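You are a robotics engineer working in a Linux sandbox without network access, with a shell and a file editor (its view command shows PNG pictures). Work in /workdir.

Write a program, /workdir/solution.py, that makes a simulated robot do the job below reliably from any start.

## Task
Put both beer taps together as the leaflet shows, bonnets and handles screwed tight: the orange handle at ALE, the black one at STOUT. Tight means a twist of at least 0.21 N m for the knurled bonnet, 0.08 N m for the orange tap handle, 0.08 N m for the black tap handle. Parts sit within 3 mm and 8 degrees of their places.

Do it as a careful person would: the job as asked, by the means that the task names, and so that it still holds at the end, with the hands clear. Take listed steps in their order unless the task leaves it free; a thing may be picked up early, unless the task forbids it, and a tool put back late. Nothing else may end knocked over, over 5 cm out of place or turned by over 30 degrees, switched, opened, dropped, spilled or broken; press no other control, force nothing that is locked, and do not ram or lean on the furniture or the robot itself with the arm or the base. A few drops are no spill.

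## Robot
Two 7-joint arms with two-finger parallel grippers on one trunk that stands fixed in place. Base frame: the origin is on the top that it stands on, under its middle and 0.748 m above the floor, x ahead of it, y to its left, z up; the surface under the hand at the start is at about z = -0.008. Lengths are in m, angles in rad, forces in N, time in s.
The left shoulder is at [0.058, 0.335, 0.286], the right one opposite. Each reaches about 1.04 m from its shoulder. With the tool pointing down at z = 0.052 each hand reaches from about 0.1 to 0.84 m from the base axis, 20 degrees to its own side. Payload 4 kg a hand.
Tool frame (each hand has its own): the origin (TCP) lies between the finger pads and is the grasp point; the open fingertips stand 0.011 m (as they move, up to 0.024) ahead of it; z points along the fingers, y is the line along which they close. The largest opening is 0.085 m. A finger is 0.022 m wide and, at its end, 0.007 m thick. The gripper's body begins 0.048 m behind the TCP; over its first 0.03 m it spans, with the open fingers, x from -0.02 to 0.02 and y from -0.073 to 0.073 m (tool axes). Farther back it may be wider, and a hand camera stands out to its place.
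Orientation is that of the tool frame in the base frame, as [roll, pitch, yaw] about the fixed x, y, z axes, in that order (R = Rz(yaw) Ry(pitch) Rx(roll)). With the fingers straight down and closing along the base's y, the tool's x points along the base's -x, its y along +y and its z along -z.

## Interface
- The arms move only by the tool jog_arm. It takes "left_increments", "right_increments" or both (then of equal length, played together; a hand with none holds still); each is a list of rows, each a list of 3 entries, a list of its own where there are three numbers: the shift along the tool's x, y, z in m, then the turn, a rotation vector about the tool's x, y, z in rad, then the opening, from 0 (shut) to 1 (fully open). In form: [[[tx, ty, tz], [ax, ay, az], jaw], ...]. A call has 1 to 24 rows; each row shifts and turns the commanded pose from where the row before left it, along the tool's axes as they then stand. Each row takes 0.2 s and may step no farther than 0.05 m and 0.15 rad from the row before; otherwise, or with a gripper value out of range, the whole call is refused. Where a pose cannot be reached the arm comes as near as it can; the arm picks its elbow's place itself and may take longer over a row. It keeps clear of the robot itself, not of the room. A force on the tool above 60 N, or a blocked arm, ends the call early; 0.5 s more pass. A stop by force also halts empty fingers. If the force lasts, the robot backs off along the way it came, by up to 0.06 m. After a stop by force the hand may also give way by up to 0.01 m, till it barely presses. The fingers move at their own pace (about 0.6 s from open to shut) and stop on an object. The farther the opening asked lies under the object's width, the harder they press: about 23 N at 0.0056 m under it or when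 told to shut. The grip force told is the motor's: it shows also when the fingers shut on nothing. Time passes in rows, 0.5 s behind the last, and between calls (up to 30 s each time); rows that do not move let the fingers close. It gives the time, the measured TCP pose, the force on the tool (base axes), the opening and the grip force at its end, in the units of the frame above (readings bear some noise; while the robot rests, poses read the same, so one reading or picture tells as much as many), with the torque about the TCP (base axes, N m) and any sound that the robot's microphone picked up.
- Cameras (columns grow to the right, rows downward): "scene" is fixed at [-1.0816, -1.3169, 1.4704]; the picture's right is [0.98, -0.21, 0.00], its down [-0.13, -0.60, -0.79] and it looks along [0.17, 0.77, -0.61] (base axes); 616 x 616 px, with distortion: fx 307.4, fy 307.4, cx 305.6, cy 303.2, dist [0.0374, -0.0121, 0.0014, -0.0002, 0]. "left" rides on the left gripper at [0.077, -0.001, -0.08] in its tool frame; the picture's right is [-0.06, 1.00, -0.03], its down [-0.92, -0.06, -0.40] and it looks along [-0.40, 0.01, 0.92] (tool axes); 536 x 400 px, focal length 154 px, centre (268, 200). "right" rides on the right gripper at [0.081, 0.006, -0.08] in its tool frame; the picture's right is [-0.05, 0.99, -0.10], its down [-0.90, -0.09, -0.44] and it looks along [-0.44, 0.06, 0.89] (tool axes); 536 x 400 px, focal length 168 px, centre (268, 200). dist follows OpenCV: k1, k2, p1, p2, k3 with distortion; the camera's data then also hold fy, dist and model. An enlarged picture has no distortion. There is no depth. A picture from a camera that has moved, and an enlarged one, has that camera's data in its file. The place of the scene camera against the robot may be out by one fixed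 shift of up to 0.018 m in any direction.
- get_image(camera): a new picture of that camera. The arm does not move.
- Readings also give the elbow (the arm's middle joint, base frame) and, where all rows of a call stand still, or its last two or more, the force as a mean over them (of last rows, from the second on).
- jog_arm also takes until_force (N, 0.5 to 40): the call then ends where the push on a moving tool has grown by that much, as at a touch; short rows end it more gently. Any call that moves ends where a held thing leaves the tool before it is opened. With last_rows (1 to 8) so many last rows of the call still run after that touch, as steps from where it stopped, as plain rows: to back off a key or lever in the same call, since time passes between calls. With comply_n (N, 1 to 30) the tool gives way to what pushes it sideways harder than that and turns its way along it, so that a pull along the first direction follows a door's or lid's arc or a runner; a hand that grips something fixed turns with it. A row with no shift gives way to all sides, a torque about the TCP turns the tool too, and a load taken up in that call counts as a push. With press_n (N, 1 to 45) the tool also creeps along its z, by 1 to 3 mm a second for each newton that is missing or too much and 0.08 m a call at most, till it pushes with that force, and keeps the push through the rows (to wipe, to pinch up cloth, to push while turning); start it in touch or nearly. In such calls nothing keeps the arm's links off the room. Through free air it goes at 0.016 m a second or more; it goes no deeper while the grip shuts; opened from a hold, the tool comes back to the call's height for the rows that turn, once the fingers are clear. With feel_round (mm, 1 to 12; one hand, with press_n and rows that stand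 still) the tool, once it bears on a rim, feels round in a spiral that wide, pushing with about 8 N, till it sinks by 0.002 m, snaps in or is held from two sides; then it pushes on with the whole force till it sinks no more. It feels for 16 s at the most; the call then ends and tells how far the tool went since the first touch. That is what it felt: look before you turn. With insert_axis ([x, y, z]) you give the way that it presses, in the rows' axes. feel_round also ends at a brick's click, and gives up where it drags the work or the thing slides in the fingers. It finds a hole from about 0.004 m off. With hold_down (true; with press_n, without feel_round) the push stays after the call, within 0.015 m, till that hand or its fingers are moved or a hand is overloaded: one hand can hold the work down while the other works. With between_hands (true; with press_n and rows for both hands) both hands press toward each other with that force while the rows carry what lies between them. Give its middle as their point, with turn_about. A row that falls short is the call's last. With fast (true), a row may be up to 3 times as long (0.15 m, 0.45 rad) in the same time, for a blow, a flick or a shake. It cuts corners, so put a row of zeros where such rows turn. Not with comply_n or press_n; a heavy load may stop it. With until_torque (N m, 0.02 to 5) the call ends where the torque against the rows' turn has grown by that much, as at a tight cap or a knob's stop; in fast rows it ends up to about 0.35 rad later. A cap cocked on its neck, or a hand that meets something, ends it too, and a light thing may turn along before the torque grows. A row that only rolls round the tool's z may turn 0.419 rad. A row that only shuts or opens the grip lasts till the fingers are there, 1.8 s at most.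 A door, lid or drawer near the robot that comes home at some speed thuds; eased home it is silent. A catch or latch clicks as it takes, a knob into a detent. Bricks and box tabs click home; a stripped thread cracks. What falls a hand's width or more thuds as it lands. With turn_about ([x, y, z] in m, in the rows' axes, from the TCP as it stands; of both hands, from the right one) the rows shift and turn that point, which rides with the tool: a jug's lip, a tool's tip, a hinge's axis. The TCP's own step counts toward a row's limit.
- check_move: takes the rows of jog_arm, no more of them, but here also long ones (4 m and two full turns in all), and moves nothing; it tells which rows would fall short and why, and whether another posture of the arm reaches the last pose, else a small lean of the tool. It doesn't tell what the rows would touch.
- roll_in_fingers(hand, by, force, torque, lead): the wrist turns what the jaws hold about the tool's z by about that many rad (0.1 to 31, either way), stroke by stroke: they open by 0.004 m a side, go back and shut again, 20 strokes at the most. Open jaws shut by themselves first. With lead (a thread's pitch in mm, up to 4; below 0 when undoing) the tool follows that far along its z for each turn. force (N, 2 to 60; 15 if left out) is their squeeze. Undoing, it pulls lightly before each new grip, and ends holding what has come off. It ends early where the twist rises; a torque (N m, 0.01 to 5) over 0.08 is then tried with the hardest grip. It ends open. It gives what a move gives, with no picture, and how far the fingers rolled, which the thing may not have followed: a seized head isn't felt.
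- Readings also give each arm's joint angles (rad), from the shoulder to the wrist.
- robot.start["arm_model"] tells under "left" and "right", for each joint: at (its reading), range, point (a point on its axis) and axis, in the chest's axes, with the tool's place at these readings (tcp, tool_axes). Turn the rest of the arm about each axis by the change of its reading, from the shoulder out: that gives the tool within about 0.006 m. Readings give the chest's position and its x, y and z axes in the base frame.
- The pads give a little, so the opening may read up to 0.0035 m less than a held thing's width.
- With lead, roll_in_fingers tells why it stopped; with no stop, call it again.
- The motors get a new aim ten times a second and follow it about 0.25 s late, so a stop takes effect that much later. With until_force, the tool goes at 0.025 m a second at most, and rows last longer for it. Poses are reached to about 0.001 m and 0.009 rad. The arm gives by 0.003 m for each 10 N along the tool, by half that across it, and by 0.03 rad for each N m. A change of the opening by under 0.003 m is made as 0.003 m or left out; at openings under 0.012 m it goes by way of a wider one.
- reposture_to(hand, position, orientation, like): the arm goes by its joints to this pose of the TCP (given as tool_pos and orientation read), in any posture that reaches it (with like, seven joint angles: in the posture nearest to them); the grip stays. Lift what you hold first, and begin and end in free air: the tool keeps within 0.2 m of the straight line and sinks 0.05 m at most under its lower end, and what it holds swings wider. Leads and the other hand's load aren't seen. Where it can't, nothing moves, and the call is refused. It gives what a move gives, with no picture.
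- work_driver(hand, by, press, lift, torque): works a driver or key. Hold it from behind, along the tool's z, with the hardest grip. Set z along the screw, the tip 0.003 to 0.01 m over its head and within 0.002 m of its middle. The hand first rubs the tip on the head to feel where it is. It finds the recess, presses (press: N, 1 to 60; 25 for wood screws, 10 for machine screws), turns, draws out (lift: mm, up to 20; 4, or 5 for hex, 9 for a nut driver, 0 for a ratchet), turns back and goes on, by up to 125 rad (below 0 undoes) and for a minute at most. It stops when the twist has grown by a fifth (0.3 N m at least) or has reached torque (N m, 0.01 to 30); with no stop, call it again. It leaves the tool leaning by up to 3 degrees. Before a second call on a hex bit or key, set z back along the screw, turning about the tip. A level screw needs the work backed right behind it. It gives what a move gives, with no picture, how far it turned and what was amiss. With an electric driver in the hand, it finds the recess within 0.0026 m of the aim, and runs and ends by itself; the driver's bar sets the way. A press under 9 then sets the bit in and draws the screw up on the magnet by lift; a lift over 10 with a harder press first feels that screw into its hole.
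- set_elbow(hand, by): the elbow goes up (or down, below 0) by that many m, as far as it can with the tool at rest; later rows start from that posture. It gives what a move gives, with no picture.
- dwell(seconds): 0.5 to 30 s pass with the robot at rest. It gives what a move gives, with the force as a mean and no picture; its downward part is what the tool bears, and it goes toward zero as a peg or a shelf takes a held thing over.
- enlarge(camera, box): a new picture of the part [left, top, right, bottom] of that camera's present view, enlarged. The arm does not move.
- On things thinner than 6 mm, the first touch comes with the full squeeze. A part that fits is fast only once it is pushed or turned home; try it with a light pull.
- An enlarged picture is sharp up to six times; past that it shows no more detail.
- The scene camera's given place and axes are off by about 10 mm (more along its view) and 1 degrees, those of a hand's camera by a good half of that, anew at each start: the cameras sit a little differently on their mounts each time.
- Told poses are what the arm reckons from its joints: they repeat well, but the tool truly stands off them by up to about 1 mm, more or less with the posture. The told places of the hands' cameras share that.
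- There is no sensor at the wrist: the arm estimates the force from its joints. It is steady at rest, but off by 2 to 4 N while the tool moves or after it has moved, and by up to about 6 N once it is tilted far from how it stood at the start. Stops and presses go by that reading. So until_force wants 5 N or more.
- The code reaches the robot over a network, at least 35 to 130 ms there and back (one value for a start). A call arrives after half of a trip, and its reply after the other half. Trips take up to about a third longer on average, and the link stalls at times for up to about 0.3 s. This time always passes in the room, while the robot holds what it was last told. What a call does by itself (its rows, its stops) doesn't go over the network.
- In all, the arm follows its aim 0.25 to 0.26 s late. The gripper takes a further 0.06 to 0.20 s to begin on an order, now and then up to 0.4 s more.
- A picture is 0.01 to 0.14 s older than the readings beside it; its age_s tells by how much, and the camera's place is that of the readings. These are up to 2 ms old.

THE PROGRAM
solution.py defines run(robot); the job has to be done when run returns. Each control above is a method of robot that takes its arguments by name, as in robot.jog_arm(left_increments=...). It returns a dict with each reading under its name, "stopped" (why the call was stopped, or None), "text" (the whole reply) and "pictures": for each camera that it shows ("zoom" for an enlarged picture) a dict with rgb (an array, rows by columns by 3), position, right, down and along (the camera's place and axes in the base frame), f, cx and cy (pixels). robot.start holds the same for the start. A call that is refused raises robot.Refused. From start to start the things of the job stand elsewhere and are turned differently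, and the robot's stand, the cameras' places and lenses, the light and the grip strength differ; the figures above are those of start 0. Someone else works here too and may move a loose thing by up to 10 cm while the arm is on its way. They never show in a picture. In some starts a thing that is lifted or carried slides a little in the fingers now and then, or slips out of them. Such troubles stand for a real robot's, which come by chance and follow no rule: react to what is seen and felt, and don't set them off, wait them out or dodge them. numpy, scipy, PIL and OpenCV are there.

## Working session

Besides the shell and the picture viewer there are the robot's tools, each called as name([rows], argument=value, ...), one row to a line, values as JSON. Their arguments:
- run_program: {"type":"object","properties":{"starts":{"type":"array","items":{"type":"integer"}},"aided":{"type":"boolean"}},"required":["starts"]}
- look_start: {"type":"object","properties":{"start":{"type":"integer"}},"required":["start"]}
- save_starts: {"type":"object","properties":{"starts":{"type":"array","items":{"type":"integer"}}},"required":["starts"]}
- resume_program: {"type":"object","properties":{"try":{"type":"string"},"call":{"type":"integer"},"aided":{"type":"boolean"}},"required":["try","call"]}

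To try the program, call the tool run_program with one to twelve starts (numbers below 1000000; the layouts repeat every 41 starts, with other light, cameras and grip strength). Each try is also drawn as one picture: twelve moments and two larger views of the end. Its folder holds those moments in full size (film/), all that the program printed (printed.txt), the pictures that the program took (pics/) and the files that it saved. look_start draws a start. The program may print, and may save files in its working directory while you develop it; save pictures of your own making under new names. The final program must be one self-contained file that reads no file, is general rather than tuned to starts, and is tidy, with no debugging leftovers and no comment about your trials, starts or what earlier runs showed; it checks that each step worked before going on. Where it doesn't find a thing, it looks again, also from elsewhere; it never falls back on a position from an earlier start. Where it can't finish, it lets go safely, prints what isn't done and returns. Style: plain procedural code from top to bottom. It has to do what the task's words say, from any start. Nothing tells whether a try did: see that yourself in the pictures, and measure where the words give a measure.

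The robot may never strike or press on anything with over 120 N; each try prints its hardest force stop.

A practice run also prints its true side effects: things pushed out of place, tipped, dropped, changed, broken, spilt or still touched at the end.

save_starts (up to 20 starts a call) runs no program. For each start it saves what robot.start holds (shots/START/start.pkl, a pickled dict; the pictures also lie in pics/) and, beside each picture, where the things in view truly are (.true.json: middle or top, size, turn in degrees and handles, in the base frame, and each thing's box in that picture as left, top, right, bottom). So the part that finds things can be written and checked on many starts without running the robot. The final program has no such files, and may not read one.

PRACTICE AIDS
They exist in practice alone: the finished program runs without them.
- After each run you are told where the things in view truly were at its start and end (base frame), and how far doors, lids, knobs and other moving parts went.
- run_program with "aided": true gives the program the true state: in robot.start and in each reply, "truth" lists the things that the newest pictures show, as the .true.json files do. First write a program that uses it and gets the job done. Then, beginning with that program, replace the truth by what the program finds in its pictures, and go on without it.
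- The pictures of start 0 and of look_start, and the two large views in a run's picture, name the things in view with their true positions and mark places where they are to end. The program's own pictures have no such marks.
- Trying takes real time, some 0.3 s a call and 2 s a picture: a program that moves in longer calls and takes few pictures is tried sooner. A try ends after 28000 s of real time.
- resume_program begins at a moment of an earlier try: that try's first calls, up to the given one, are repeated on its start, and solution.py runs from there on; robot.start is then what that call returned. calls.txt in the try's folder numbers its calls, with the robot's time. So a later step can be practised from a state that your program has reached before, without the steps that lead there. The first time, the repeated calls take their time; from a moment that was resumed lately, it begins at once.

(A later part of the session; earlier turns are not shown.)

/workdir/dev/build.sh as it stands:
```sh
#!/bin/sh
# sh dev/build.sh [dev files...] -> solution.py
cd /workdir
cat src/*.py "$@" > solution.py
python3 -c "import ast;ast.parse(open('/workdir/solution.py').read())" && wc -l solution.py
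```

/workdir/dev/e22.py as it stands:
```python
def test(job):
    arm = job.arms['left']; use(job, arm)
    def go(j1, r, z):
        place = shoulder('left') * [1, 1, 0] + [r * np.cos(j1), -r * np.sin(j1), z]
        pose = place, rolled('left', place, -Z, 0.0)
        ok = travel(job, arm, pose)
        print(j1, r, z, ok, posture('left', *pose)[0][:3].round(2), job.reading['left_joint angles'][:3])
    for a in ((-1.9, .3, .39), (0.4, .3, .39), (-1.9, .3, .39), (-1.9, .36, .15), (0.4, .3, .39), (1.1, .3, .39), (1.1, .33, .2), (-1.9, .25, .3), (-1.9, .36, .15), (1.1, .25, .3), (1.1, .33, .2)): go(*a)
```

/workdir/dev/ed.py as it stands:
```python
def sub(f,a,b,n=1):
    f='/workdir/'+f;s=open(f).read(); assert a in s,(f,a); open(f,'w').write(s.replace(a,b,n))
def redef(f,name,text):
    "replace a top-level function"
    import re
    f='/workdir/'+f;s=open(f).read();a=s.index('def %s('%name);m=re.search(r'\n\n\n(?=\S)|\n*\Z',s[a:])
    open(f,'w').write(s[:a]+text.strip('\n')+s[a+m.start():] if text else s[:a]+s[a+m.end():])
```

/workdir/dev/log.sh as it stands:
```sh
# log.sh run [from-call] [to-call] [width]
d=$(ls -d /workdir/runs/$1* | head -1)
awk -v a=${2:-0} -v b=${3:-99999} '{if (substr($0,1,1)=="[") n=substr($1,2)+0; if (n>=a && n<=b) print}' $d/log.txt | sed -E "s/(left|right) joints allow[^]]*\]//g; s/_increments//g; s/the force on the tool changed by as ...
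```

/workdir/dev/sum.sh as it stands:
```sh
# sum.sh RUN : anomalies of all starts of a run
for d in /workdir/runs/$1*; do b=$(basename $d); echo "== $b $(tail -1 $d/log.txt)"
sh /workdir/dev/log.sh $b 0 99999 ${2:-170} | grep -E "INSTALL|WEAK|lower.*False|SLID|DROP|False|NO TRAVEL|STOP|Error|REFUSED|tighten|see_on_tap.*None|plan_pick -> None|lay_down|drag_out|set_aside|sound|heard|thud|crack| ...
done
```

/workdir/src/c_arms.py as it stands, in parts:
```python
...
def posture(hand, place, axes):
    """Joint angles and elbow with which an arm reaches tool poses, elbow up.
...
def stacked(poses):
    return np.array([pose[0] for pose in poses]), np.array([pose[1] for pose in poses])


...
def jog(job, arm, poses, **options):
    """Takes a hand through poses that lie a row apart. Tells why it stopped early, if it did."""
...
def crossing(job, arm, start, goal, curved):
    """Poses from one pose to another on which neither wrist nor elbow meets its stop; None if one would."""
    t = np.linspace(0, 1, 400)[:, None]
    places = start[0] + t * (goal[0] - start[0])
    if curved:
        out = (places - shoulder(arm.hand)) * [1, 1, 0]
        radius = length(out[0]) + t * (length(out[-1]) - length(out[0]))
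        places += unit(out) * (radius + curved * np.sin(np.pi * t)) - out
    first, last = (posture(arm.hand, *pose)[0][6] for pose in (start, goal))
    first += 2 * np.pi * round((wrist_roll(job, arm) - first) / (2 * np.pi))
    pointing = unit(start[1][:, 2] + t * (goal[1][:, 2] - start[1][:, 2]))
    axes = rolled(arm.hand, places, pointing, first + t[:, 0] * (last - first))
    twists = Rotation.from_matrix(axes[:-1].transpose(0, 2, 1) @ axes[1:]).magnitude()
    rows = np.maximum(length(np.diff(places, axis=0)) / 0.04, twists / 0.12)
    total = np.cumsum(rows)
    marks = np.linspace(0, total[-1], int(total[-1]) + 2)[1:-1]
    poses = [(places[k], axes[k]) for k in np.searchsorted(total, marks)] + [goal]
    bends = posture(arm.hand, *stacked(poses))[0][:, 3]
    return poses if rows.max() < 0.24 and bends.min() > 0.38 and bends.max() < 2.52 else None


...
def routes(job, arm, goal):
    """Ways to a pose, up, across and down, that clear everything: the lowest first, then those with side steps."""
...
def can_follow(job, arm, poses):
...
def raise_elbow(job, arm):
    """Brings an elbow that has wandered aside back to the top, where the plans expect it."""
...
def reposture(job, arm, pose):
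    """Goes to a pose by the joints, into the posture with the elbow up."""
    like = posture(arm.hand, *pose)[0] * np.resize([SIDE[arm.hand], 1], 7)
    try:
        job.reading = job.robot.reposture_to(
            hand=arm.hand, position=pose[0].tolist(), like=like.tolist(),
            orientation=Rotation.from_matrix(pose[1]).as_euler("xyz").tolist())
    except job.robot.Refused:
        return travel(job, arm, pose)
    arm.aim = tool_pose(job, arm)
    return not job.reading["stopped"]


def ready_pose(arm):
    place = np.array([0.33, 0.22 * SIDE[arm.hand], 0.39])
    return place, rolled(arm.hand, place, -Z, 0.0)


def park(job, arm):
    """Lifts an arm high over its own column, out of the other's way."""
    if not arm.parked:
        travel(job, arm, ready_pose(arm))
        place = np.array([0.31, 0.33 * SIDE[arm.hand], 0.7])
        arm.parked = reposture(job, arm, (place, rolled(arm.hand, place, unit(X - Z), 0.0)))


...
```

resume_program(try="056_start410", call=106)

```text
start 410: the program ran to its end; ended at 190 s after 34 calls; force stops 0; side effects: none; picture: runs/060_start410/film.png
truly, at the start (base frame, m): tap lever middle [0.409, 0.261, 0.029], turned 68.0 degrees; bearing washer middle [0.357, 0.292, 0.02], turned -117.0 degrees; brass collar middle [0.294, 0.327, -0.003], turned 1.0 degrees; tap lever middle [0.374, -0.293, 0.029], turned 78.0 degrees; bearing washer middle [0.317, -0.271, 0.02], turned -116.0 degrees; brass collar middle [0.344, -0.057, -0.003], turned -145.0 degrees; knurled bonnet middle [0.185, 0.22, 0.0], turned -23.0 degrees; orange tap handle middle [0.503, -0.368, 0.004], turned -4.0 degrees; knurled bonnet middle [0.151, -0.272, 0.0], turned -36.0 degrees; black tap handle middle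 [0.444, 0.143, 0.004], turned -170.0 degrees; tap leaflet middle [0.571, -0.06, 0.126], turned -97.0 degrees; drying board middle [0.364, 0.23, 0.007], turned -112.0 degrees; drying board middle [0.335, -0.331, 0.007], turned -102.0 degrees
truly, at the end (base frame, m): tap lever middle [0.409, 0.261, 0.029], turned 68.0 degrees; bearing washer middle [0.357, 0.292, 0.02], turned -117.0 degrees; brass collar middle [0.294, 0.327, -0.003], turned 1.0 degrees; tap lever middle [0.374, -0.293, 0.029], turned 78.0 degrees; bearing washer middle [0.317, -0.271, 0.02], turned -116.0 degrees; brass collar middle [0.344, -0.057, -0.003], turned -145.0 degrees; knurled bonnet middle [0.185, 0.22, 0.0], turned -23.0 degrees; orange tap handle middle [0.503, -0.368, 0.004], turned -4.0 degrees; knurled bonnet middle [0.151, -0.272, 0.0], turned -36.0 degrees; black tap handle middle [0.444, 0.143, 0.004], turned -170.0 degrees; drying board middle [0.364, 0.23, 0.007], turned -112.0 degrees; tap leaflet middle [0.571, -0.06, 0.126], turned -97.0 degrees; drying board middle [0.335, -0.331, 0.007], turned -102.0 degrees
-1.9 0.3 0.39 True [-1.9  -0.03 -0.  ] [-0.225, -0.389, 1.192]
0.4 0.3 0.39 True [ 0.4  -0.03 -0.  ] [0.089, -0.028, -0.293]
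-1.9 0.3 0.39 True [-1.9  -0.03 -0.  ] [-0.661, -0.147, 1.086]
-1.9 0.36 0.15 True [-1.9   0.34  0.  ] [-1.159, 0.476, 1.025]
0.4 0.3 0.39 True [ 0.4  -0.03 -0.  ] [-0.616, -0.023, -0.967]
1.1 0.3 0.39 True [ 1.1  -0.03 -0.  ] [-0.501, -0.133, -1.389]
1.1 0.33 0.2 True [1.1  0.19 0.  ] [-1.159, -0.421, -1.88]
-1.9 0.25 0.3 False [-1.9  -0.12 -0.  ] [-1.573, -0.237, -2.489]
-1.9 0.36 0.15 False [-1.9   0.34  0.  ] [-1.571, -0.237, -2.487]
1.1 0.25 0.3 True [ 1.1  -0.12 -0.  ] [-1.452, 0.124, -2.545]
1.1 0.33 0.2 True [1.1  0.19 0.  ] [-1.573, -0.234, -2.494]
```

```bash
cd /workdir && grep -E "jog_arm.*left_increments" runs/056_start410/log.txt | python3 -c "
import sys,re,numpy as np
for l in sys.stdin:
    c=int(l[1:].split()[0])
    if 520<c<660:
        p=eval(re.search(r' p (\[.*?\])',l).group(1)); n=re.search(r'increments.: (\d+)',l).group(1)
        print(c,n,'%.1f'%-np.arctan2(p[1]-.33,p[0]-.06),'z%.2f'%p[2],end=' | ')
"
```

```text
523 14 -0.1 z0.32 | 529 10 -0.4 z0.32 | 536 22 -2.2 z0.14 | 540 22 -2.1 z0.14 | 543 7 -2.1 z0.22 | 550 11 -1.7 z0.22 | 557 10 -2.2 z0.22 | 563 8 -2.2 z0.12 | 566 8 -2.2 z0.12 | 570 7 -2.2 z0.22 | 577 11 -2.1 z0.22 | 584 24 -2.1 z0.19 | 585 1 -2.1 z0.19 | 591 7 -2.0 z0.13 | 594 8 -2.2 z0.13 | 598 7 -2.2 z0.22 | 604 10 -1.7 z0.22 | 611 10 -1.7 z0.22 | 614 16 -2.2 z0.22 | 621 24 1.4 z0.33 | 622 3 1.4 z0.33 | 628 13 0.6 z0.33 | 634 19 0.6 z0.33 | 641 19 0.4 z0.39 | 
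```

```bash
cd /workdir && python3 - <<'E'
import sys; sys.path.insert(0,'dev')
from ed import *
sub('src/c_arms.py','''    bends = posture(arm.hand, *stacked(poses))[0][:, 3]
    return poses if rows.max() < 0.24 and bends.min() > 0.38 and bends.max() < 2.52 else None
''','''    headings, bends = posture(arm.hand, *stacked(poses))[0].T[[0, 3]]
    within = np.abs(headings).max() < 2.6 and bends.min() > 0.38 and bends.max() < 2.52
    return poses if within and rows.max() < 0.24 else None
''')
sub('src/c_arms.py','"""Poses from one pose to another on which neither wrist nor elbow meets its stop; None if one would."""','"""Poses from one pose to another on which no joint meets its stop; None if one would."""')
redef('src/c_arms.py','travel','''
def follow_route(job, arm, goal, onward=()):
    raise_elbow(job, arm)
    for poses in islice(routes(job, arm, goal), 3):
        if can_follow(job, arm, poses + list(onward)):
            return not jog(job, arm, poses + [goal] * 2)
    return False
''')
sub('src/c_arms.py','        return travel(job, arm, pose)\n','        return follow_route(job, arm, pose)\n')
sub('src/c_arms.py','''def park(job, arm):''','''def get_ready(job, arm):
    """Brings an arm in front of its shoulder, with all its joints unwound."""
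    if follow_route(job, arm, ready_pose(arm)):
        reposture(job, arm, ready_pose(arm))


def travel(job, arm, goal, onward=()):
    """Takes a hand to a pose by a clear way, if the poses onward are in reach too."""
    if abs(posture(arm.hand, *goal)[0][0] - posture(arm.hand, *arm.aim)[0][0]) > 2.2:
        get_ready(job, arm)
    return follow_route(job, arm, goal, onward)


def park(job, arm):''')
E
grep -n "ready_pose" src/*.py; grep -l "NO TRAVEL learn_bench" runs/0[3-5]*/log.txt | wc -l
```

```text
src/c_arms.py:261:def ready_pose(arm):
src/c_arms.py:268:    if follow_route(job, arm, ready_pose(arm)):
src/c_arms.py:269:        reposture(job, arm, ready_pose(arm))
src/c_arms.py:282:        travel(job, arm, ready_pose(arm))
src/c_arms.py:289:        arm.parked = not reposture(job, arm, ready_pose(arm))
src/g_scene.py:121:    travel(job, first, ready_pose(first))
src/g_scene.py:122:    reposture(job, first, ready_pose(first))
src/y_job.py:31:        if not arm.parked and not travel(job, arm, ready_pose(arm)):
3
```

```bash
cd /workdir && python3 - <<'E'
import sys; sys.path.insert(0,'dev')
from ed import *
redef('src/c_arms.py','get_ready','')
redef('src/c_arms.py','travel','''
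def travel(job, arm, goal, onward=()):
    """Takes a hand to a pose by a clear way, if the poses onward are in reach too.

    A wide swing goes round the front of the shoulder, so that the arm doesn't wind up.
    """
    sweep = abs(posture(arm.hand, *goal)[0][0] - posture(arm.hand, *arm.aim)[0][0])
    if sweep > 2.2 and follow_route(job, arm, ready_pose(arm)):
        reposture(job, arm, ready_pose(arm))
    return follow_route(job, arm, goal, onward)
''')
E
sed -i 's/(-1.9, .25, .3), (-1.9, .36, .15), (1.1, .25, .3), (1.1, .33, .2)/(-1.9, .25, .3), (-1.9, .36, .15), (1.4, .25, .33), (1.1, .33, .2), (-1.0, .3, .3), (1.1, .33, .2), (-1.0, .33, .2), (1.1, .3, .39), (1.1, .33, .2)/' dev/e22.py
cat >> dev/e22.py <<'E'
    park(job, arm); print(arm.parked, job.reading['left_joint angles'][:3])
E
sh dev/build.sh dev/spy.py dev/_state.py dev/e22.py
```

```text
2172 solution.py
```

resume_program(try="056_start410", call=106)

```text
start 410: the program ran to its end; ended at 253 s after 69 calls; force stops 0; side effects: none; picture: runs/061_start410/film.png
truly, at the start (base frame, m): tap lever middle [0.409, 0.261, 0.029], turned 68.0 degrees; bearing washer middle [0.357, 0.292, 0.02], turned -117.0 degrees; brass collar middle [0.294, 0.327, -0.003], turned 1.0 degrees; tap lever middle [0.374, -0.293, 0.029], turned 78.0 degrees; bearing washer middle [0.317, -0.271, 0.02], turned -116.0 degrees; brass collar middle [0.344, -0.057, -0.003], turned -145.0 degrees; knurled bonnet middle [0.185, 0.22, 0.0], turned -23.0 degrees; orange tap handle middle [0.503, -0.368, 0.004], turned -4.0 degrees; knurled bonnet middle [0.151, -0.272, 0.0], turned -36.0 degrees; black tap handle middle [0.444, 0.143, 0.004], turned -170.0 degrees; tap leaflet middle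 [0.571, -0.06, 0.126], turned -97.0 degrees; drying board middle [0.364, 0.23, 0.007], turned -112.0 degrees; drying board middle [0.335, -0.331, 0.007], turned -102.0 degrees
truly, at the end (base frame, m): tap lever middle [0.374, -0.293, 0.029], turned 78.0 degrees; bearing washer middle [0.317, -0.271, 0.02], turned -116.0 degrees; brass collar middle [0.344, -0.057, -0.003], turned -145.0 degrees; knurled bonnet middle [0.185, 0.22, 0.0], turned -23.0 degrees; orange tap handle middle [0.503, -0.368, 0.004], turned -4.0 degrees; knurled bonnet middle [0.151, -0.272, 0.0], turned -36.0 degrees; black tap handle middle [0.444, 0.143, 0.004], turned -170.0 degrees
-1.9 0.3 0.39 True [-1.9  -0.03 -0.  ] [-0.222, -0.38, 1.196]
0.4 0.3 0.39 True [ 0.4  -0.03 -0.  ] [0.262, -0.03, -0.127]
-1.9 0.3 0.39 True [-1.9  -0.03 -0.  ] [-0.23, -0.393, 1.19]
-1.9 0.36 0.15 True [-1.9   0.34  0.  ] [-1.14, 0.49, 1.058]
0.4 0.3 0.39 True [ 0.4  -0.03 -0.  ] [0.25, -0.026, -0.14]
1.1 0.3 0.39 True [ 1.1  -0.03 -0.  ] [0.578, -0.024, -0.499]
1.1 0.33 0.2 True [1.1  0.19 0.  ] [0.656, 0.225, -0.522]
-1.9 0.25 0.3 True [-1.9  -0.12 -0.  ] [-0.555, -0.351, 1.009]
-1.9 0.36 0.15 True [-1.9   0.34  0.  ] [-1.25, 0.428, 0.881]
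1.4 0.25 0.33 True [ 1.4  -0.14 -0.  ] [0.752, -0.145, -0.536]
1.1 0.33 0.2 True [1.1  0.19 0.  ] [0.7, 0.225, -0.471]
-1.0 0.3 0.3 True [-1.  0.  0.] [-0.305, -0.017, 0.695]
1.1 0.33 0.2 True [1.1  0.19 0.  ] [0.724, 0.223, -0.449]
-1.0 0.33 0.2 True [-1.    0.19  0.  ] [-0.461, 0.206, 0.646]
1.1 0.3 0.39 True [ 1.1  -0.03 -0.  ] [0.578, -0.021, -0.499]
1.1 0.33 0.2 True [1.1  0.19 0.  ] [0.66, 0.23, -0.522]
True [0.01, -0.403, 0.007]
```

```bash
cd /workdir && sh dev/build.sh dev/spy.py dev/full.py && rm -rf /tmp/src_062 && cp -r src /tmp/src_062
```

```text
2226 solution.py
```

run_program(starts=[410,425,426,427,428,431,432,433,434,435,436,437])

```text
start 410: the program ran to its end; ended at 1200 s after 592 calls; force stops 0; side effects: none; picture: runs/062_start410/film.png
truly, at the start (base frame, m): tap lever middle [0.409, 0.261, 0.029], turned 68.0 degrees; bearing washer middle [0.357, 0.292, 0.02], turned -117.0 degrees; brass collar middle [0.294, 0.327, -0.003], turned 1.0 degrees; tap lever middle [0.374, -0.293, 0.029], turned 78.0 degrees; bearing washer middle [0.317, -0.271, 0.02], turned -116.0 degrees; brass collar middle [0.344, -0.057, -0.003], turned -145.0 degrees; knurled bonnet middle [0.185, 0.22, 0.0], turned -23.0 degrees; orange tap handle middle [0.503, -0.368, 0.004], turned -4.0 degrees; knurled bonnet middle [0.151, -0.272, 0.0], turned -36.0 degrees; black tap handle middle [0.444, 0.143, 0.004], turned -170.0 degrees; tap leaflet middle [0.571, -0.06, 0.126], turned -97.0 degrees; drying board middle [0.364, 0.23, 0.007], turned -112.0 degrees; drying board middle [0.335, -0.331, 0.007], turned -102.0 degrees
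truly, at the end (base frame, m): brass collar middle [0.254, -0.115, 0.095], turned -24.0 degrees; tap lever middle [0.262, 0.001, 0.085], turned 82.0 degrees; bearing washer middle [0.255, -0.114, 0.084], turned -82.0 degrees; knurled bonnet middle [0.263, 0.001, 0.082], turned -176.0 degrees; orange tap handle middle [0.262, 0.001, 0.153], turned 71.0 degrees; knurled bonnet middle [0.254, -0.115, 0.081], turned 166.0 degrees; black tap handle middle [0.254, -0.115, 0.153], turned 48.0 degrees; drying board middle [0.335, -0.332, 0.007], turned -101.0 degrees; tap leaflet middle [0.571, -0.06, 0.126], turned -97.0 degrees
ALE is put together.
  The bonnet is tight: it bore 0.37 N m.
  The orange handle is tight: it bore 0.28 N m.
STOUT is put together.
  The bonnet is tight: it bore 0.28 N m.
  The black handle is tight: it bore 0.13 N m.

start 425: the program ran to its end; ended at 1362 s after 672 calls; force stops 0; side effects: none; picture: runs/062_start425/film.png
truly, at the start (base frame, m): tap lever middle [0.343, -0.224, 0.034], turned -65.0 degrees; bearing washer middle [0.399, -0.209, 0.026], turned 125.0 degrees; brass collar middle [0.414, 0.035, 0.003], turned -43.0 degrees; tap lever middle [0.312, 0.246, 0.034], turned -85.0 degrees; bearing washer middle [0.369, 0.241, 0.026], turned -80.0 degrees; brass collar middle [0.341, 0.297, 0.02], turned -100.0 degrees; knurled bonnet middle [0.188, 0.255, 0.007], turned -151.0 degrees; orange tap handle middle [0.353, -0.374, 0.01], turned -159.0 degrees; knurled bonnet middle [0.269, -0.324, 0.007], turned 72.0 degrees; black tap handle middle [0.312, 0.178, 0.01], turned -56.0 degrees; tap leaflet middle [0.592, 0.076, 0.135], turned -101.0 degrees; drying board middle [0.351, -0.174,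 0.013], turned 115.0 degrees; drying board middle [0.336, 0.291, 0.013], turned 95.0 degrees
truly, at the end (base frame, m): tap lever middle [0.311, 0.086, 0.087], turned -90.0 degrees; brass collar middle [0.311, 0.086, 0.096], turned -60.0 degrees; bearing washer middle [0.311, 0.086, 0.086], turned -116.0 degrees; brass collar middle [0.318, -0.023, 0.096], turned -152.0 degrees; knurled bonnet middle [0.311, 0.086, 0.084], turned -69.0 degrees; orange tap handle middle [0.311, 0.086, 0.151], turned 148.0 degrees; knurled bonnet middle [0.318, -0.023, 0.084], turned 86.0 degrees; black tap handle middle [0.318, -0.023, 0.151], turned -108.0 degrees; drying board middle [0.351, -0.175, 0.013], turned 114.0 degrees
The bonnet has slipped out of the right hand.
The bonnet has slipped out of the left hand.
ALE is put together.
  The bonnet is tight: it bore 0.35 N m.
  The orange handle is tight: it bore 0.14 N m.
STOUT is put together.
  The bonnet is tight: it bore 0.34 N m.
  The black handle is tight: it bore 0.14 N m.

start 426: the program ran to its end; ended at 1299 s after 689 calls; force stops 0; side effects: none; picture: runs/062_start426/film.png
truly, at the start (base frame, m): tap lever middle [0.276, 0.262, 0.033], turned 63.0 degrees; bearing washer middle [0.229, 0.297, 0.025], turned 60.0 degrees; brass collar middle [0.415, -0.056, 0.003], turned -129.0 degrees; tap lever middle [0.357, -0.25, 0.033], turned 110.0 degrees; bearing washer middle [0.301, -0.26, 0.025], turned 97.0 degrees; brass collar middle [0.213, -0.154, 0.003], turned 109.0 degrees; knurled bonnet middle [0.174, 0.248, 0.023], turned 77.0 degrees; orange tap handle middle [0.329, -0.439, 0.009], turned -55.0 degrees; knurled bonnet middle [0.203, -0.207, 0.006], turned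 73.0 degrees; black tap handle middle [0.189, 0.098, 0.01], turned -120.0 degrees; tap leaflet middle [0.588, -0.109, 0.131], turned -100.0 degrees; drying board middle [0.231, 0.237, 0.012], turned -117.0 degrees; drying board middle [0.345, -0.3, 0.012], turned -70.0 degrees
truly, at the end (base frame, m): brass collar middle [0.295, -0.092, 0.096], turned -126.0 degrees; tap lever middle [0.307, 0.017, 0.087], turned 80.0 degrees; bearing washer middle [0.307, 0.017, 0.086], turned 143.0 degrees; brass collar middle [0.307, 0.017, 0.096], turned 130.0 degrees; knurled bonnet middle [0.307, 0.017, 0.084], turned -87.0 degrees; orange tap handle middle [0.307, 0.017, 0.152], turned -80.0 degrees; knurled bonnet middle [0.295, -0.092, 0.084], turned -64.0 degrees; black tap handle middle [0.295, -0.092, 0.152], turned -68.0 degrees; drying board middle [0.23, 0.237, 0.012], turned -117.0 degrees
The orange handle has slipped out of the right hand.
ALE is put together.
  The bonnet is tight: it bore 0.32 N m.
  The orange handle is tight: it bore 0.17 N m.
STOUT is put together.
  The bonnet is tight: it bore 0.33 N m.
  The black handle is tight: it bore 0.14 N m.

start 427: the program ran to its end; ended at 1155 s after 579 calls; force stops 0; side effects: none; picture: runs/062_start427/film.png
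truly, at the start (base frame, m): tap lever middle [0.358, 0.362, 0.036], turned 76.0 degrees; bearing washer middle [0.298, 0.389, 0.027], turned -113.0 degrees; brass collar middle [0.301, 0.244, 0.021], turned 73.0 degrees; tap lever middle [0.306, -0.174, 0.036], turned 86.0 degrees; bearing washer middle [0.243, -0.159, 0.027], turned 88.0 degrees; brass collar middle [0.372, -0.287, 0.002], turned -163.0 degrees; knurled bonnet middle [0.177, 0.254, 0.006], turned 22.0 degrees; orange tap handle middle [0.294, -0.351, 0.009], turned -84.0 degrees; knurled bonnet middle [0.175, -0.214, 0.006], turned 55.0 degrees; black tap handle middle [0.386, 0.239, 0.019], turned -64.0 degrees; tap leaflet middle [0.572, -0.106, 0.121], turned -77.0 degrees; drying board middle [0.315, 0.324, 0.013], turned -104.0 degrees; drying board middle [0.271, -0.22, 0.013], turned -94.0 degrees
truly, at the end (base frame, m): brass collar middle [0.275, -0.044, 0.107], turned 41.0 degrees; tap lever middle [0.278, 0.079, 0.097], turned 85.0 degrees; bearing washer middle [0.279, 0.079, 0.095], turned 120.0 degrees; brass collar middle [0.278, 0.079, 0.107], turned -123.0 degrees; knurled bonnet middle [0.275, -0.044, 0.093], turned 110.0 degrees; orange tap handle middle [0.278, 0.079, 0.169], turned -131.0 degrees; knurled bonnet middle [0.278, 0.079, 0.093], turned 133.0 degrees; black tap handle middle [0.275, -0.044, 0.169], turned -146.0 degrees; drying board middle [0.271, -0.22, 0.013], turned -94.0 degrees; tap leaflet middle [0.572, -0.106, 0.121], turned -77.0 degrees
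ALE is put together.
  The bonnet is tight: it bore 0.35 N m.
  The orange handle is tight: it bore 0.21 N m.
STOUT is put together.
  The bonnet is tight: it bore 0.32 N m.
  The black handle is tight: it bore 0.23 N m.

start 428: the program ran to its end; ended at 1858 s after 984 calls; force stops 0; side effects: none; picture: runs/062_start428/film.png
truly, at the start (base frame, m): tap lever middle [0.343, 0.298, 0.032], turned 92.0 degrees; bearing washer middle [0.285, 0.306, 0.024], turned -79.0 degrees; brass collar middle [0.445, 0.207, 0.001], turned 110.0 degrees; tap lever middle [0.277, -0.237, 0.032], turned -84.0 degrees; bearing washer middle [0.219, -0.227, 0.024], turned 87.0 degrees; brass collar middle [0.205, -0.066, 0.001], turned 118.0 degrees; knurled bonnet middle [0.225, 0.336, 0.004], turned -50.0 degrees; orange tap handle middle [0.46, -0.085, 0.008], turned -138.0 degrees; knurled bonnet middle [0.336, -0.088, 0.009], turned 147.0 degrees; black tap handle middle [0.427, 0.224, 0.008], turned 170.0 degrees; tap leaflet middle [0.618, 0.162, 0.134], turned -88.0 degrees; drying board middle [0.316, 0.254, 0.011], turned -88.0 degrees
truly, at the end (base frame, m): brass collar middle [0.322, 0.072, 0.096], turned 162.0 degrees; tap lever middle [0.327, -0.039, 0.087], turned -91.0 degrees; bearing washer middle [0.322, 0.072, 0.085], turned 126.0 degrees; brass collar middle [0.326, -0.039, 0.096], turned 34.0 degrees; knurled bonnet middle [0.327, -0.039, 0.083], turned -58.0 degrees; orange tap handle middle [0.322, 0.072, 0.152], turned -112.0 degrees; knurled bonnet middle [0.322, 0.072, 0.083], turned -64.0 degrees; black tap handle middle [0.327, -0.039, 0.152], turned -161.0 degrees; drying board middle [0.248, -0.28,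 0.011], turned -90.0 degrees
The collar has slipped out of the left hand.
ALE is put together.
  The bonnet is tight: it bore 0.33 N m.
  The orange handle is tight: it bore 0.21 N m.
STOUT is put together.
  The bonnet is tight: it bore 0.24 N m.
  The black handle is tight: it bore 0.14 N m.

start 431: the program ran to its end; ended at 1312 s after 658 calls; force stops 0; side effects: none; picture: runs/062_start431/film.png
truly, at the start (base frame, m): tap lever middle [0.321, 0.253, 0.034], turned 120.0 degrees; bearing washer middle [0.267, 0.233, 0.026], turned 136.0 degrees; brass collar middle [0.144, -0.029, 0.003], turned 153.0 degrees; tap lever middle [0.244, -0.259, 0.034], turned 92.0 degrees; bearing washer middle [0.187, -0.252, 0.026], turned 101.0 degrees; brass collar middle [0.383, -0.252, 0.003], turned -135.0 degrees; knurled bonnet middle [0.186, 0.137, 0.007], turned 35.0 degrees; orange tap handle middle [0.23, -0.36, 0.027], turned 108.0 degrees; knurled bonnet middle [0.212, -0.188, 0.007], turned -122.0 degrees; black tap handle middle [0.47, 0.12, 0.01], turned -16.0 degrees; tap leaflet middle [0.539, -0.174, 0.139], turned -89.0 degrees; drying board middle [0.317, 0.202, 0.013], turned -60.0 degrees; drying board middle [0.218, -0.303, 0.013], turned -88.0 degrees
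truly, at the end (base frame, m): brass collar middle [0.268, -0.004, 0.097], turned 160.0 degrees; tap lever middle [0.267, -0.114, 0.088], turned 86.0 degrees; bearing washer middle [0.268, -0.003, 0.086], turned 120.0 degrees; brass collar middle [0.267, -0.113, 0.097], turned -115.0 degrees; knurled bonnet middle [0.267, -0.004, 0.084], turned -158.0 degrees; orange tap handle middle [0.267, -0.004, 0.152], turned 127.0 degrees; knurled bonnet middle [0.267, -0.113, 0.084], turned 79.0 degrees; black tap handle middle [0.267, -0.114, 0.152], turned 142.0 degrees; tap leaflet middle [0.539, -0.174, 0.139], turned -89.0 degrees; drying board middle [0.217, -0.302, 0.013], turned -87.0 degrees
ALE is put together.
  The bonnet is tight: it bore 0.28 N m.
  The orange handle is tight: it bore 0.14 N m.
STOUT is put together.
  The bonnet is tight: it bore 0.27 N m.
  The black handle is tight: it bore 0.14 N m.

start 432: the program ran to its end; ended at 1621 s after 806 calls; force stops 0; side effects: none; picture: runs/062_start432/film.png
truly, at the start (base frame, m): tap lever middle [0.354, -0.301, 0.031], turned -77.0 degrees; bearing washer middle [0.417, -0.297, 0.022], turned 103.0 degrees; brass collar middle [0.273, -0.017, 0.003], turned 130.0 degrees; tap lever middle [0.216, 0.237, 0.031], turned -64.0 degrees; bearing washer middle [0.276, 0.259, 0.022], turned -64.0 degrees; brass collar middle [0.208, -0.242, -0.002], turned -79.0 degrees; knurled bonnet middle [0.397, -0.256, 0.02], turned 64.0 degrees; orange tap handle middle [0.378, -0.444, 0.005], turned -87.0 degrees; knurled bonnet middle [0.213, -0.193, 0.002], turned 99.0 degrees; black tap handle middle [0.41, 0.13, 0.005], turned 168.0 degrees; drying board middle [0.373, -0.249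, 0.008], turned 103.0 degrees; tap leaflet middle [0.625, 0.121, 0.136], turned -99.0 degrees
truly, at the end (base frame, m): tap lever middle [0.316, 0.069, 0.09], turned -96.0 degrees; brass collar middle [0.313, -0.051, 0.1], turned 55.0 degrees; brass collar middle [0.316, 0.069, 0.1], turned -63.0 degrees; knurled bonnet middle [0.316, 0.069, 0.086], turned -95.0 degrees; orange tap handle middle [0.316, 0.07, 0.161], turned 160.0 degrees; knurled bonnet middle [0.313, -0.051, 0.086], turned -54.0 degrees; black tap handle middle [0.313, -0.051, 0.161], turned 132.0 degrees; drying board middle [0.374, -0.249, 0.008], turned 103.0 degrees
The bonnet has slipped out of the left hand.
The bonnet has slipped out of the left hand.
The bonnet has slipped out of the left hand.
ALE is put together.
  The bonnet is tight: it bore 0.26 N m.
  The orange handle is tight: it bore 0.21 N m.
STOUT is put together.
  The bonnet is tight: it bore 0.26 N m.
  The black handle is tight: it bore 0.18 N m.

start 433: the program ran to its end; ended at 1145 s after 573 calls; force stops 0; side effects: none; picture: runs/062_start433/film.png
truly, at the start (base frame, m): tap lever middle [0.392, 0.207, 0.028], turned 98.0 degrees; bearing washer middle [0.331, 0.209, 0.019], turned -68.0 degrees; brass collar middle [0.214, -0.078, -0.004], turned -1.0 degrees; tap lever middle [0.408, -0.29, 0.028], turned 82.0 degrees; bearing washer middle [0.349, -0.271, 0.019], turned 95.0 degrees; brass collar middle [0.215, -0.261, -0.004], turned -150.0 degrees; knurled bonnet middle [0.312, 0.139, 0.017], turned 52.0 degrees; orange tap handle middle [0.357, -0.395, 0.02], turned -40.0 degrees; knurled bonnet middle [0.297, -0.215, -0.001], turned -38.0 degrees; black tap handle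 middle [0.488, 0.128, 0.003], turned -5.0 degrees; drying board middle [0.372, -0.331, 0.006], turned -98.0 degrees; drying board middle [0.368, 0.157, 0.006], turned -82.0 degrees; tap leaflet middle [0.637, -0.08, 0.119], turned -107.0 degrees
truly, at the end (base frame, m): brass collar middle [0.331, -0.018, 0.096], turned -8.0 degrees; tap lever middle [0.331, -0.018, 0.086], turned 79.0 degrees; bearing washer middle [0.316, -0.135, 0.084], turned 123.0 degrees; brass collar middle [0.316, -0.135, 0.096], turned -131.0 degrees; knurled bonnet middle [0.33, -0.018, 0.082], turned -120.0 degrees; orange tap handle middle [0.331, -0.018, 0.155], turned -107.0 degrees; knurled bonnet middle [0.316, -0.135, 0.082], turned 164.0 degrees; black tap handle middle [0.316, -0.135, 0.155], turned 37.0 degrees; drying board middle [0.372, -0.331, 0.006], turned -98.0 degrees
ALE is put together.
  The bonnet is tight: it bore 0.29 N m.
  The orange handle is tight: it bore 0.15 N m.
STOUT is put together.
  The bonnet is tight: it bore 0.32 N m.
  The black handle is tight: it bore 0.18 N m.

start 434: the program ran to its end; ended at 1176 s after 621 calls; force stops 0; side effects: none; picture: runs/062_start434/film.png
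truly, at the start (base frame, m): tap lever middle [0.385, -0.175, 0.032], turned 92.0 degrees; bearing washer middle [0.329, -0.168, 0.024], turned -71.0 degrees; brass collar middle [0.356, 0.068, 0.003], turned -16.0 degrees; tap lever middle [0.258, 0.224, 0.032], turned 88.0 degrees; bearing washer middle [0.203, 0.235, 0.024], turned -101.0 degrees; brass collar middle [0.173, -0.126, 0.003], turned -166.0 degrees; knurled bonnet middle [0.379, -0.279, 0.023], turned -52.0 degrees; orange tap handle middle [0.44, -0.237, 0.009], turned 8.0 degrees; knurled bonnet middle [0.184, -0.225, 0.006], turned -64.0 degrees; black tap handle middle [0.304, 0.13, 0.009], turned 146.0 degrees; tap leaflet middle [0.501, 0.11, 0.121], turned -93.0 degrees; drying board middle [0.358, -0.218, 0.012], turned -88.0 degrees; drying board middle [0.229, 0.183, 0.012], turned -92.0 degrees
truly, at the end (base frame, m): tap lever middle [0.269, 0.036, 0.085], turned 90.0 degrees; bearing washer middle [0.269, 0.036, 0.083], turned -67.0 degrees; brass collar middle [0.276, -0.071, 0.094], turned -43.0 degrees; brass collar middle [0.269, 0.036, 0.094], turned -152.0 degrees; knurled bonnet middle [0.269, 0.036, 0.081], turned 110.0 degrees; orange tap handle middle [0.269, 0.036, 0.148], turned -177.0 degrees; knurled bonnet middle [0.276, -0.071, 0.081], turned 75.0 degrees; black tap handle middle [0.276, -0.072, 0.148], turned -103.0 degrees; tap leaflet middle [0.501, 0.11, 0.121], turned -93.0 degrees; drying board middle [0.229, 0.182, 0.012], turned -93.0 degrees
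ALE is put together.
  The bonnet is tight: it bore 0.23 N m.
  The orange handle is tight: it bore 0.13 N m.
STOUT is put together.
  The bonnet is tight: it bore 0.23 N m.
  The black handle is tight: it bore 0.13 N m.

start 435: the program ran to its end; ended at 1202 s after 622 calls; force stops 0; side effects: none; picture: runs/062_start435/film.png
truly, at the start (base frame, m): tap lever middle [0.337, 0.415, 0.027], turned 102.0 degrees; bearing washer middle [0.276, 0.412, 0.019], turned 118.0 degrees; brass collar middle [0.223, 0.024, -0.005], turned -6.0 degrees; tap lever middle [0.369, -0.126, 0.027], turned 89.0 degrees; bearing washer middle [0.309, -0.115, 0.019], turned 99.0 degrees; brass collar middle [0.438, -0.234, -0.005], turned 131.0 degrees; knurled bonnet middle [0.226, 0.227, -0.001], turned 105.0 degrees; orange tap handle middle [0.328, -0.311, 0.002], turned -56.0 degrees; knurled bonnet middle [0.216, -0.144, -0.001], turned 79.0 degrees; black tap handle middle [0.359, 0.236, 0.002], turned 27.0 degrees; drying board middle [0.317, 0.365, 0.005], turned -78.0 degrees; tap leaflet middle [0.612, 0.15, 0.127], turned -69.0 degrees; drying board middle [0.338, -0.171, 0.005], turned -91.0 degrees
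truly, at the end (base frame, m): brass collar middle [0.334, 0.025, 0.094], turned -5.0 degrees; tap lever middle [0.331, 0.141, 0.084], turned 87.0 degrees; bearing washer middle [0.331, 0.141, 0.083], turned 130.0 degrees; brass collar middle [0.331, 0.141, 0.094], turned -178.0 degrees; knurled bonnet middle [0.333, 0.025, 0.08], turned 18.0 degrees; orange tap handle middle [0.331, 0.141, 0.152], turned 162.0 degrees; knurled bonnet middle [0.331, 0.141, 0.08], turned 60.0 degrees; black tap handle middle [0.334, 0.025, 0.152], turned 80.0 degrees; drying board middle [0.338, -0.171, 0.005], turned -91.0 degrees
ALE is put together.
  The bonnet is tight: it bore 0.24 N m.
  The orange handle is tight: it bore 0.17 N m.
STOUT is put together.
  The bonnet is tight: it bore 0.26 N m.
  The black handle is tight: it bore 0.22 N m.

start 436: the program ran to its end; ended at 1185 s after 594 calls; force stops 0; side effects: none; picture: runs/062_start436/film.png
truly, at the start (base frame, m): tap lever middle [0.306, 0.35, 0.03], turned 91.0 degrees; bearing washer middle [0.247, 0.358, 0.022], turned 107.0 degrees; brass collar middle [0.416, 0.022, -0.001], turned -41.0 degrees; tap lever middle [0.325, -0.104, 0.03], turned 123.0 degrees; bearing washer middle [0.271, -0.127, 0.022], turned -64.0 degrees; brass collar middle [0.387, -0.234, -0.001], turned 28.0 degrees; knurled bonnet middle [0.201, 0.318, 0.002], turned 180.0 degrees; orange tap handle middle [0.478, -0.105, 0.006], turned 46.0 degrees; knurled bonnet middle [0.22, -0.164, 0.002], turned 37.0 degrees; black tap handle middle [0.38, 0.273, 0.006], turned 118.0 degrees; tap leaflet middle [0.603, 0.084, 0.133], turned -82.0 degrees; drying board middle [0.325, -0.156, 0.009], turned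 -57.0 degrees; drying board middle [0.278, 0.305, 0.009], turned -89.0 degrees
truly, at the end (base frame, m): brass collar middle [0.285, 0.005, 0.094], turned -34.0 degrees; tap lever middle [0.282, 0.116, 0.085], turned 87.0 degrees; bearing washer middle [0.282, 0.116, 0.083], turned -28.0 degrees; brass collar middle [0.282, 0.116, 0.094], turned 98.0 degrees; knurled bonnet middle [0.285, 0.005, 0.081], turned -32.0 degrees; orange tap handle middle [0.282, 0.117, 0.151], turned 78.0 degrees; knurled bonnet middle [0.282, 0.116, 0.081], turned -155.0 degrees; black tap handle middle [0.285, 0.005, 0.151], turned 114.0 degrees; drying board middle [0.325, -0.156, 0.009], turned -57.0 degrees
ALE is put together.
  The bonnet is tight: it bore 0.26 N m.
  The orange handle is tight: it bore 0.13 N m.
STOUT is put together.
  The bonnet is tight: it bore 0.28 N m.
  The black handle is tight: it bore 0.15 N m.

start 437: the program ran to its end; ended at 1285 s after 622 calls; force stops 0; side effects: none; picture: runs/062_start437/film.png
truly, at the start (base frame, m): tap lever middle [0.263, 0.421, 0.027], turned 109.0 degrees; bearing washer middle [0.205, 0.411, 0.019], turned 89.0 degrees; brass collar middle [0.378, 0.283, -0.004], turned 162.0 degrees; tap lever middle [0.287, -0.158, 0.027], turned -79.0 degrees; bearing washer middle [0.228, -0.154, 0.019], turned 88.0 degrees; brass collar middle [0.432, -0.118, -0.004], turned 97.0 degrees; knurled bonnet middle [0.173, 0.338, -0.001], turned -160.0 degrees; orange tap handle middle [0.383, -0.18, 0.003], turned -38.0 degrees; knurled bonnet middle [0.166, -0.162, -0.001], turned -45.0 degrees; black tap handle middle [0.342, 0.252, 0.003], turned -86.0 degrees; tap leaflet middle [0.609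, 0.036, 0.114], turned -73.0 degrees; drying board middle [0.25, 0.37, 0.006], turned -71.0 degrees; drying board middle [0.263, -0.204, 0.006], turned -84.0 degrees
truly, at the end (base frame, m): brass collar middle [0.298, 0.02, 0.092], turned 135.0 degrees; tap lever middle [0.291, 0.133, 0.083], turned -90.0 degrees; bearing washer middle [0.291, 0.133, 0.081], turned 116.0 degrees; brass collar middle [0.291, 0.133, 0.092], turned 112.0 degrees; knurled bonnet middle [0.298, 0.02, 0.079], turned -136.0 degrees; orange tap handle middle [0.291, 0.132, 0.149], turned -25.0 degrees; knurled bonnet middle [0.291, 0.133, 0.079], turned -93.0 degrees; black tap handle middle [0.298, 0.02, 0.149], turned 162.0 degrees; drying board middle [0.263, -0.204, 0.006], turned -84.0 degrees
ALE is put together.
  The bonnet is tight: it bore 0.26 N m.
  The orange handle is tight: it bore 0.15 N m.
STOUT is put together.
  The bonnet is tight: it bore 0.31 N m.
  The black handle is tight: it bore 0.15 N m.
```

```bash
cd /workdir; grep -cE "leant|blocked|REFUSED" runs/062_*/log.txt; grep -hE "leant|blocked|REFUSED" runs/062_*/log.txt | cut -c1-330; sh dev/sum.sh 062 150 | cut -c1-220
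```

```text
runs/062_start410/log.txt:0
runs/062_start425/log.txt:0
runs/062_start426/log.txt:0
runs/062_start427/log.txt:0
runs/062_start428/log.txt:0
runs/062_start431/log.txt:0
runs/062_start432/log.txt:0
runs/062_start433/log.txt:0
runs/062_start434/log.txt:0
runs/062_start435/log.txt:0
runs/062_start436/log.txt:0
runs/062_start437/log.txt:0
== 062_start410 [592 1200 cpu90] CHECKPOINT 592 end
  #INSTALL ALE
[276 408] > STOP twist start_thread stopped in row 6 (right hand): the torque grew by the amount asked
  #INSTALL STOUT
[348 571] > STOP twist start_thread stopped in row 3 (left hand): the torque grew by the amount asked
  #INSTALL STOUT
[553 1040] > fit_load -> <black handle p [ 255.7 -113. 198.3] z [0.009 0.007 1. ] score 0.56 seen 0.9> moved [-1. -0.2 2.6] turn 1 SLID
 [.37 .14 .22 .05 .11 .25 .51] grip 31 [.19 .0 .19 .28 .18 .16 .01 .19 .32] grip 32 [.39 .28] grip 32 [.13 .19] grip 32
== 062_start425 [672 1362 cpu137] CHECKPOINT 672 end
  #INSTALL ALE
[245 342] . {right: 24} p [0.2186, 0.2144, 0.1197] F [0.8, 0.7, -0.5] M [-0.09, 0.1, -0.15] gap 0.0 25.2 el6 j 1.1 0.8 -0.3 | heard: thud stopped in r
[245 342] > STOP follow_route travel stopped in row 7 (right hand): the held thing left the tool
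[245 342] > line_up right ALE [0. 0. 0.] -> False (<bonnet p [ 0.6 -0.1 20.6] z [ 0.003 0.001 -1. ] score 0.71 seen 1.0>, rise 15.2)
[258 355] > see_on_tap right ALE bonnet -> None None
  #INSTALL STOUT
[365 602] > STOP move pick stopped in row 5 (left hand): the held thing left the tool
  #INSTALL STOUT
[498 868] > lower left STOUT -> False 
  #INSTALL ALE
[577 1006] > STOP twist start_thread stopped in row 24 (left hand): the torque grew by the amount asked
  #INSTALL STOUT
[631 1184] > fit_load -> <black handle p [318.2 -22.7 196.7] z [0.023 0.011 1. ] score 0.58 seen 0.9> moved [-0.8 0.3 2.7] turn 1 SLID
[631 1184] fit line_up lever moved [-0.6 0.2 0. ] score 0.32 seen 0.35 WEAK
[637 1201] > STOP twist start_thread stopped in row 17 (right hand): the torque grew by the amount asked
[653 1225] > STOP twist start_thread stopped in row 6 (right hand): the torque grew by the amount asked
 [.35 .35] grip 39 [.39 .34] grip 38 [.12 .14 .18] grip 39 [.16 .14] grip 39
== 062_start426 [689 1299 cpu122] CHECKPOINT 689 end
  #INSTALL ALE
[372 680] > lower left ALE -> False 
[379 689] > lower left ALE -> False 
[388 700] > lower left ALE -> False 
  #INSTALL STOUT
[421 747] > grasp -> False 
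[449 772] > inspect left <collar p [416. -54.6 3.6] z [0. 0. 1.] score 0.75 seen 7.0> -> False 
  #INSTALL ALE
[502 855] > STOP move pick stopped in row 7 (right hand): the held thing left the tool
[555 931] > fit_load -> <orange handle p [307.7 16. 198.3] z [ 0.008 -0.001 1. ] score 0.58 seen 0.9> moved [-1.3 -0.1 3. ] turn 1 SLID
[555 931] fit line_up lever moved [ 0. -1.5 -0. ] score 0.33 seen 0.37 WEAK
  #INSTALL STOUT
[644 1153] > lower left STOUT -> False 
[653 1165] > STOP twist start_thread stopped in row 4 (left hand): the torque grew by the amount asked
 [.34 .08 .07 .23 .32] grip 31 [.36 .33] grip 31 [.09 .19 .17] grip 31 [.09 .14 .15] grip 31
== 062_start427 [579 1154 cpu94] CHECKPOINT 579 end
  #INSTALL ALE
[276 407] > STOP twist start_thread stopped in row 14 (left hand): the torque grew by the amount asked
  #INSTALL STOUT
[538 1011] > fit_load -> <black handle p [275.1 -43.7 216. ] z [ 0.019 -0. 1. ] score 0.52 seen 0.9> moved [-0.6 0.1 2.8] turn 1 SLID
 [.35 .36] grip 24 [.13 .06 .34 .32] grip 24 [.12 .21 .36] grip 24 [.23 .36] grip 24
== 062_start428 [984 1858 cpu346] CHECKPOINT 984 end
  #INSTALL STOUT
[319 540] > fit_load -> <bonnet p [325.2 -40.4 153.7] z [0.001 0.004 1. ] score 0.60 seen 0.9> moved [0.2 0.1 3.4] turn 0 SLID
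[325 550] > lower right STOUT -> False 
[349 590] > STOP twist start_thread stopped in row 11 (right hand): the torque grew by the amount asked
  #INSTALL ALE
[412 760] > STOP follow_route travel stopped in row 4 (left hand): the held thing left the tool
[412 760] > line_up left ALE [0. 0. 0.] -> False (<collar p [ 0.1 -0.1 22.2] z [ 0.001 0.004 -1. ] score 0.80 seen 1.0>, rise 12.0)
[424 770] > see_on_tap left ALE collar -> None None
  #INSTALL STOUT
[513 872] > plan_pick -> None 
[542 925] > inspect left <collar p [261.4 65.2 5.8] z [ 0.049 -0.998 -0.037] score 0.43 seen 3.8> -> False 
[542 925] > plan_pick -> None 
[615 1040] > inspect left <collar p [252.7 67.4 14.7] z [-0.018 -0.931 0.364] score 0.57 seen 1.0> -> False 
[681 1132] > inspect right <collar p [442.3 266.9 23.1] z [-0.964 0.176 0.2 ] score 0.53 seen 1.8> -> False 
[746 1248] > lay_down right -> None 
[782 1292] > set_aside [1] -> True 
[807 1355] fit line_up lever moved [0. 0. 0.] score 0.00 seen 0.00 WEAK
[807 1355] fit line_up bonnet moved [0. 0. 0.] score 0.00 seen 0.00 WEAK
  #INSTALL ALE
[838 1398] > fit_load -> <orange handle p [164.3 26.9 62.2] z [0.956 0.29 0.03 ] score 0.55 seen 0.8> moved [-0.2 0. 3.1] turn 1 SLID
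  #INSTALL STOUT
[950 1691] > STOP twist start_thread stopped in row 4 (right hand): the torque grew by the amount asked
 [.38 .2 .13 .07 .16 .33] grip 27 [.13 .01 .15 .24 .23 .16 .15 .23 .35 .18 .15 .13 .21] grip 27 [.12 .24 .21] grip 26 [.16 .14] grip 27
== 062_start431 [658 1312 cpu122] CHECKPOINT 658 end
 [.11 .03 .21 .28 .18 .14 .05 .17 .41] grip 24 [.15 .1 .09 .18 .16 .18 .3 -.05 .27] grip 24 [.19 .14] grip 24 [.09 .14 .17] grip 24
== 062_start432 [806 1621 cpu341] CHECKPOINT 806 end
  #INSTALL STOUT
[304 515] > STOP move pick stopped in row 9 (left hand): the held thing left the tool
[338 574] > STOP follow_route travel stopped in row 4 (left hand): the held thing left the tool
[338 574] > line_up left STOUT [0. 0. 0.] -> False (<bonnet p [ 0. -0.3 19.6] z [ 0.006 0. -1. ] score 0.69 seen 1.0>, rise 2.2)
[350 586] > see_on_tap left STOUT bonnet -> None None
[388 662] > STOP follow_route travel stopped in row 5 (left hand): the held thing left the tool
[388 662] > line_up left STOUT [0. 0. 0.] -> False (<bonnet p [-0.5 -0. 20.1] z [-0.707 0.006 -0.708] score 0.64 seen 1.0>, rise 6.8)
[401 679] > see_on_tap left STOUT bonnet -> None None
[437 755] fit line_up lever moved [0. 0. 0.] score 0.00 seen 0.00 WEAK
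  #INSTALL ALE
[599 1068] > fit_load -> <orange handle p [328.6 1.6 381.5] z [-0.003 0.726 0.687] score 0.56 seen 0.8> moved [-2. -0.1 -0.5] turn 1 SLID
  #INSTALL STOUT
[691 1330] > fit_load -> <black handle p [315.4 -50. 209.8] z [-0.016 0.003 1. ] score 0.46 seen 0.9> moved [-2.1 -0.1 -0.1] turn 1 SLID
[696 1340] . {right: 2} p [0.3112, -0.0519, 0.2193] F [-2.2, 1.0, -0.7] M [-0.21, -0.4, 0.06] gap 0.0392 0.1 el3 j 0.6 0.3 -0.3 | heard: thud
[709 1356] > see_on_tap right STOUT black handle -> None None
[770 1447] > fit_load -> <black handle p [314.8 -49.2 208. ] z [0.021 0.003 1. ] score 0.57 seen 0.9> moved [-1.2 0.5 3. ] turn 1 SLID
 [.16 .07 .26 .35] grip 28 [.17 .33 .26] grip 28 [.21 .23] grip 28 [.18 .24] grip 28
== 062_start433 [573 1145 cpu88] CHECKPOINT 573 end
  #INSTALL STOUT
[326 546] > STOP twist start_thread stopped in row 10 (left hand): the torque grew by the amount asked
 [.24 .15 .29 .38] grip 32 [.33 .32] grip 32 [.15 .16] grip 32 [.18 .24] grip 32
== 062_start434 [621 1176 cpu101] CHECKPOINT 621 end
  #INSTALL ALE
[458 775] > NO TRAVEL grasp right [ 0.4951 -0.3533 0.1397] [ 0.445 -0.2245 0.0835] [-0.2562 -0.0766 -0.9636]
[458 775] > grasp -> False 
[467 782] > NO TRAVEL grasp right [ 0.3801 -0.2726 0.1412] [ 0.4447 -0.2249 0.0839] [-0.2564 -0.0569 -0.9649]
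[467 782] > grasp -> False 
  #INSTALL STOUT
[579 1043] fit line_up lever moved [0.3 0.5 0. ] score 0.30 seen 0.37 WEAK
[603 1090] > STOP twist start_thread stopped in row 4 (left hand): the torque grew by the amount asked
 [.25 .18 .2 .04 .05 .18 .16 .14 .19 .07 .1 .22 .23] grip 23 [.2 .23 .18 .15 .04 .2 .23 .18 .13 .11 .13 .21 .18] grip 23 [.12 .13 .15] grip 23 [.13 .14] grip 22
== 062_start435 [622 1202 cpu89] CHECKPOINT 622 end
  #INSTALL STOUT
[372 606] > STOP twist start_thread stopped in row 22 (right hand): the torque grew by the amount asked
 [.12 .18 .1 .02 .15 .2 .24 .11 .06 .08 .26 .17 .08] grip 20 [.26 .15 .07 .05 .24 .18 .1 .08 .0 .09 .34] grip 20 [.07 .17 .28] grip 19 [.22 .11 .22] grip 20
== 062_start436 [594 1185 cpu92] CHECKPOINT 594 end
  #INSTALL ALE
[453 810] fit line_up lever moved [-0.2 -0.2 -0. ] score 0.27 seen 0.38 WEAK
[459 819] > lower left ALE -> False 
  #INSTALL STOUT
[547 1035] > lower right STOUT -> False 
[577 1089] > STOP twist start_thread stopped in row 8 (right hand): the torque grew by the amount asked
 [.2 .15 -.02 .26 .32] grip 27 [.39 .28] grip 27 [.13 .05 .2] grip 28 [.15 .15] grip 28
== 062_start437 [622 1285 cpu91] CHECKPOINT 622 end
  #INSTALL ALE
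[407 772] > lower right ALE -> False 
 [.11 .01 -.08 .2 .26 .2 .12 .03 .15 .29] grip 21 [.07 .02 .2 .12 .24 .1 .02 .19 .31 .32] grip 20 [.15 .3] grip 21 [.06 .15 .26] grip 20
```

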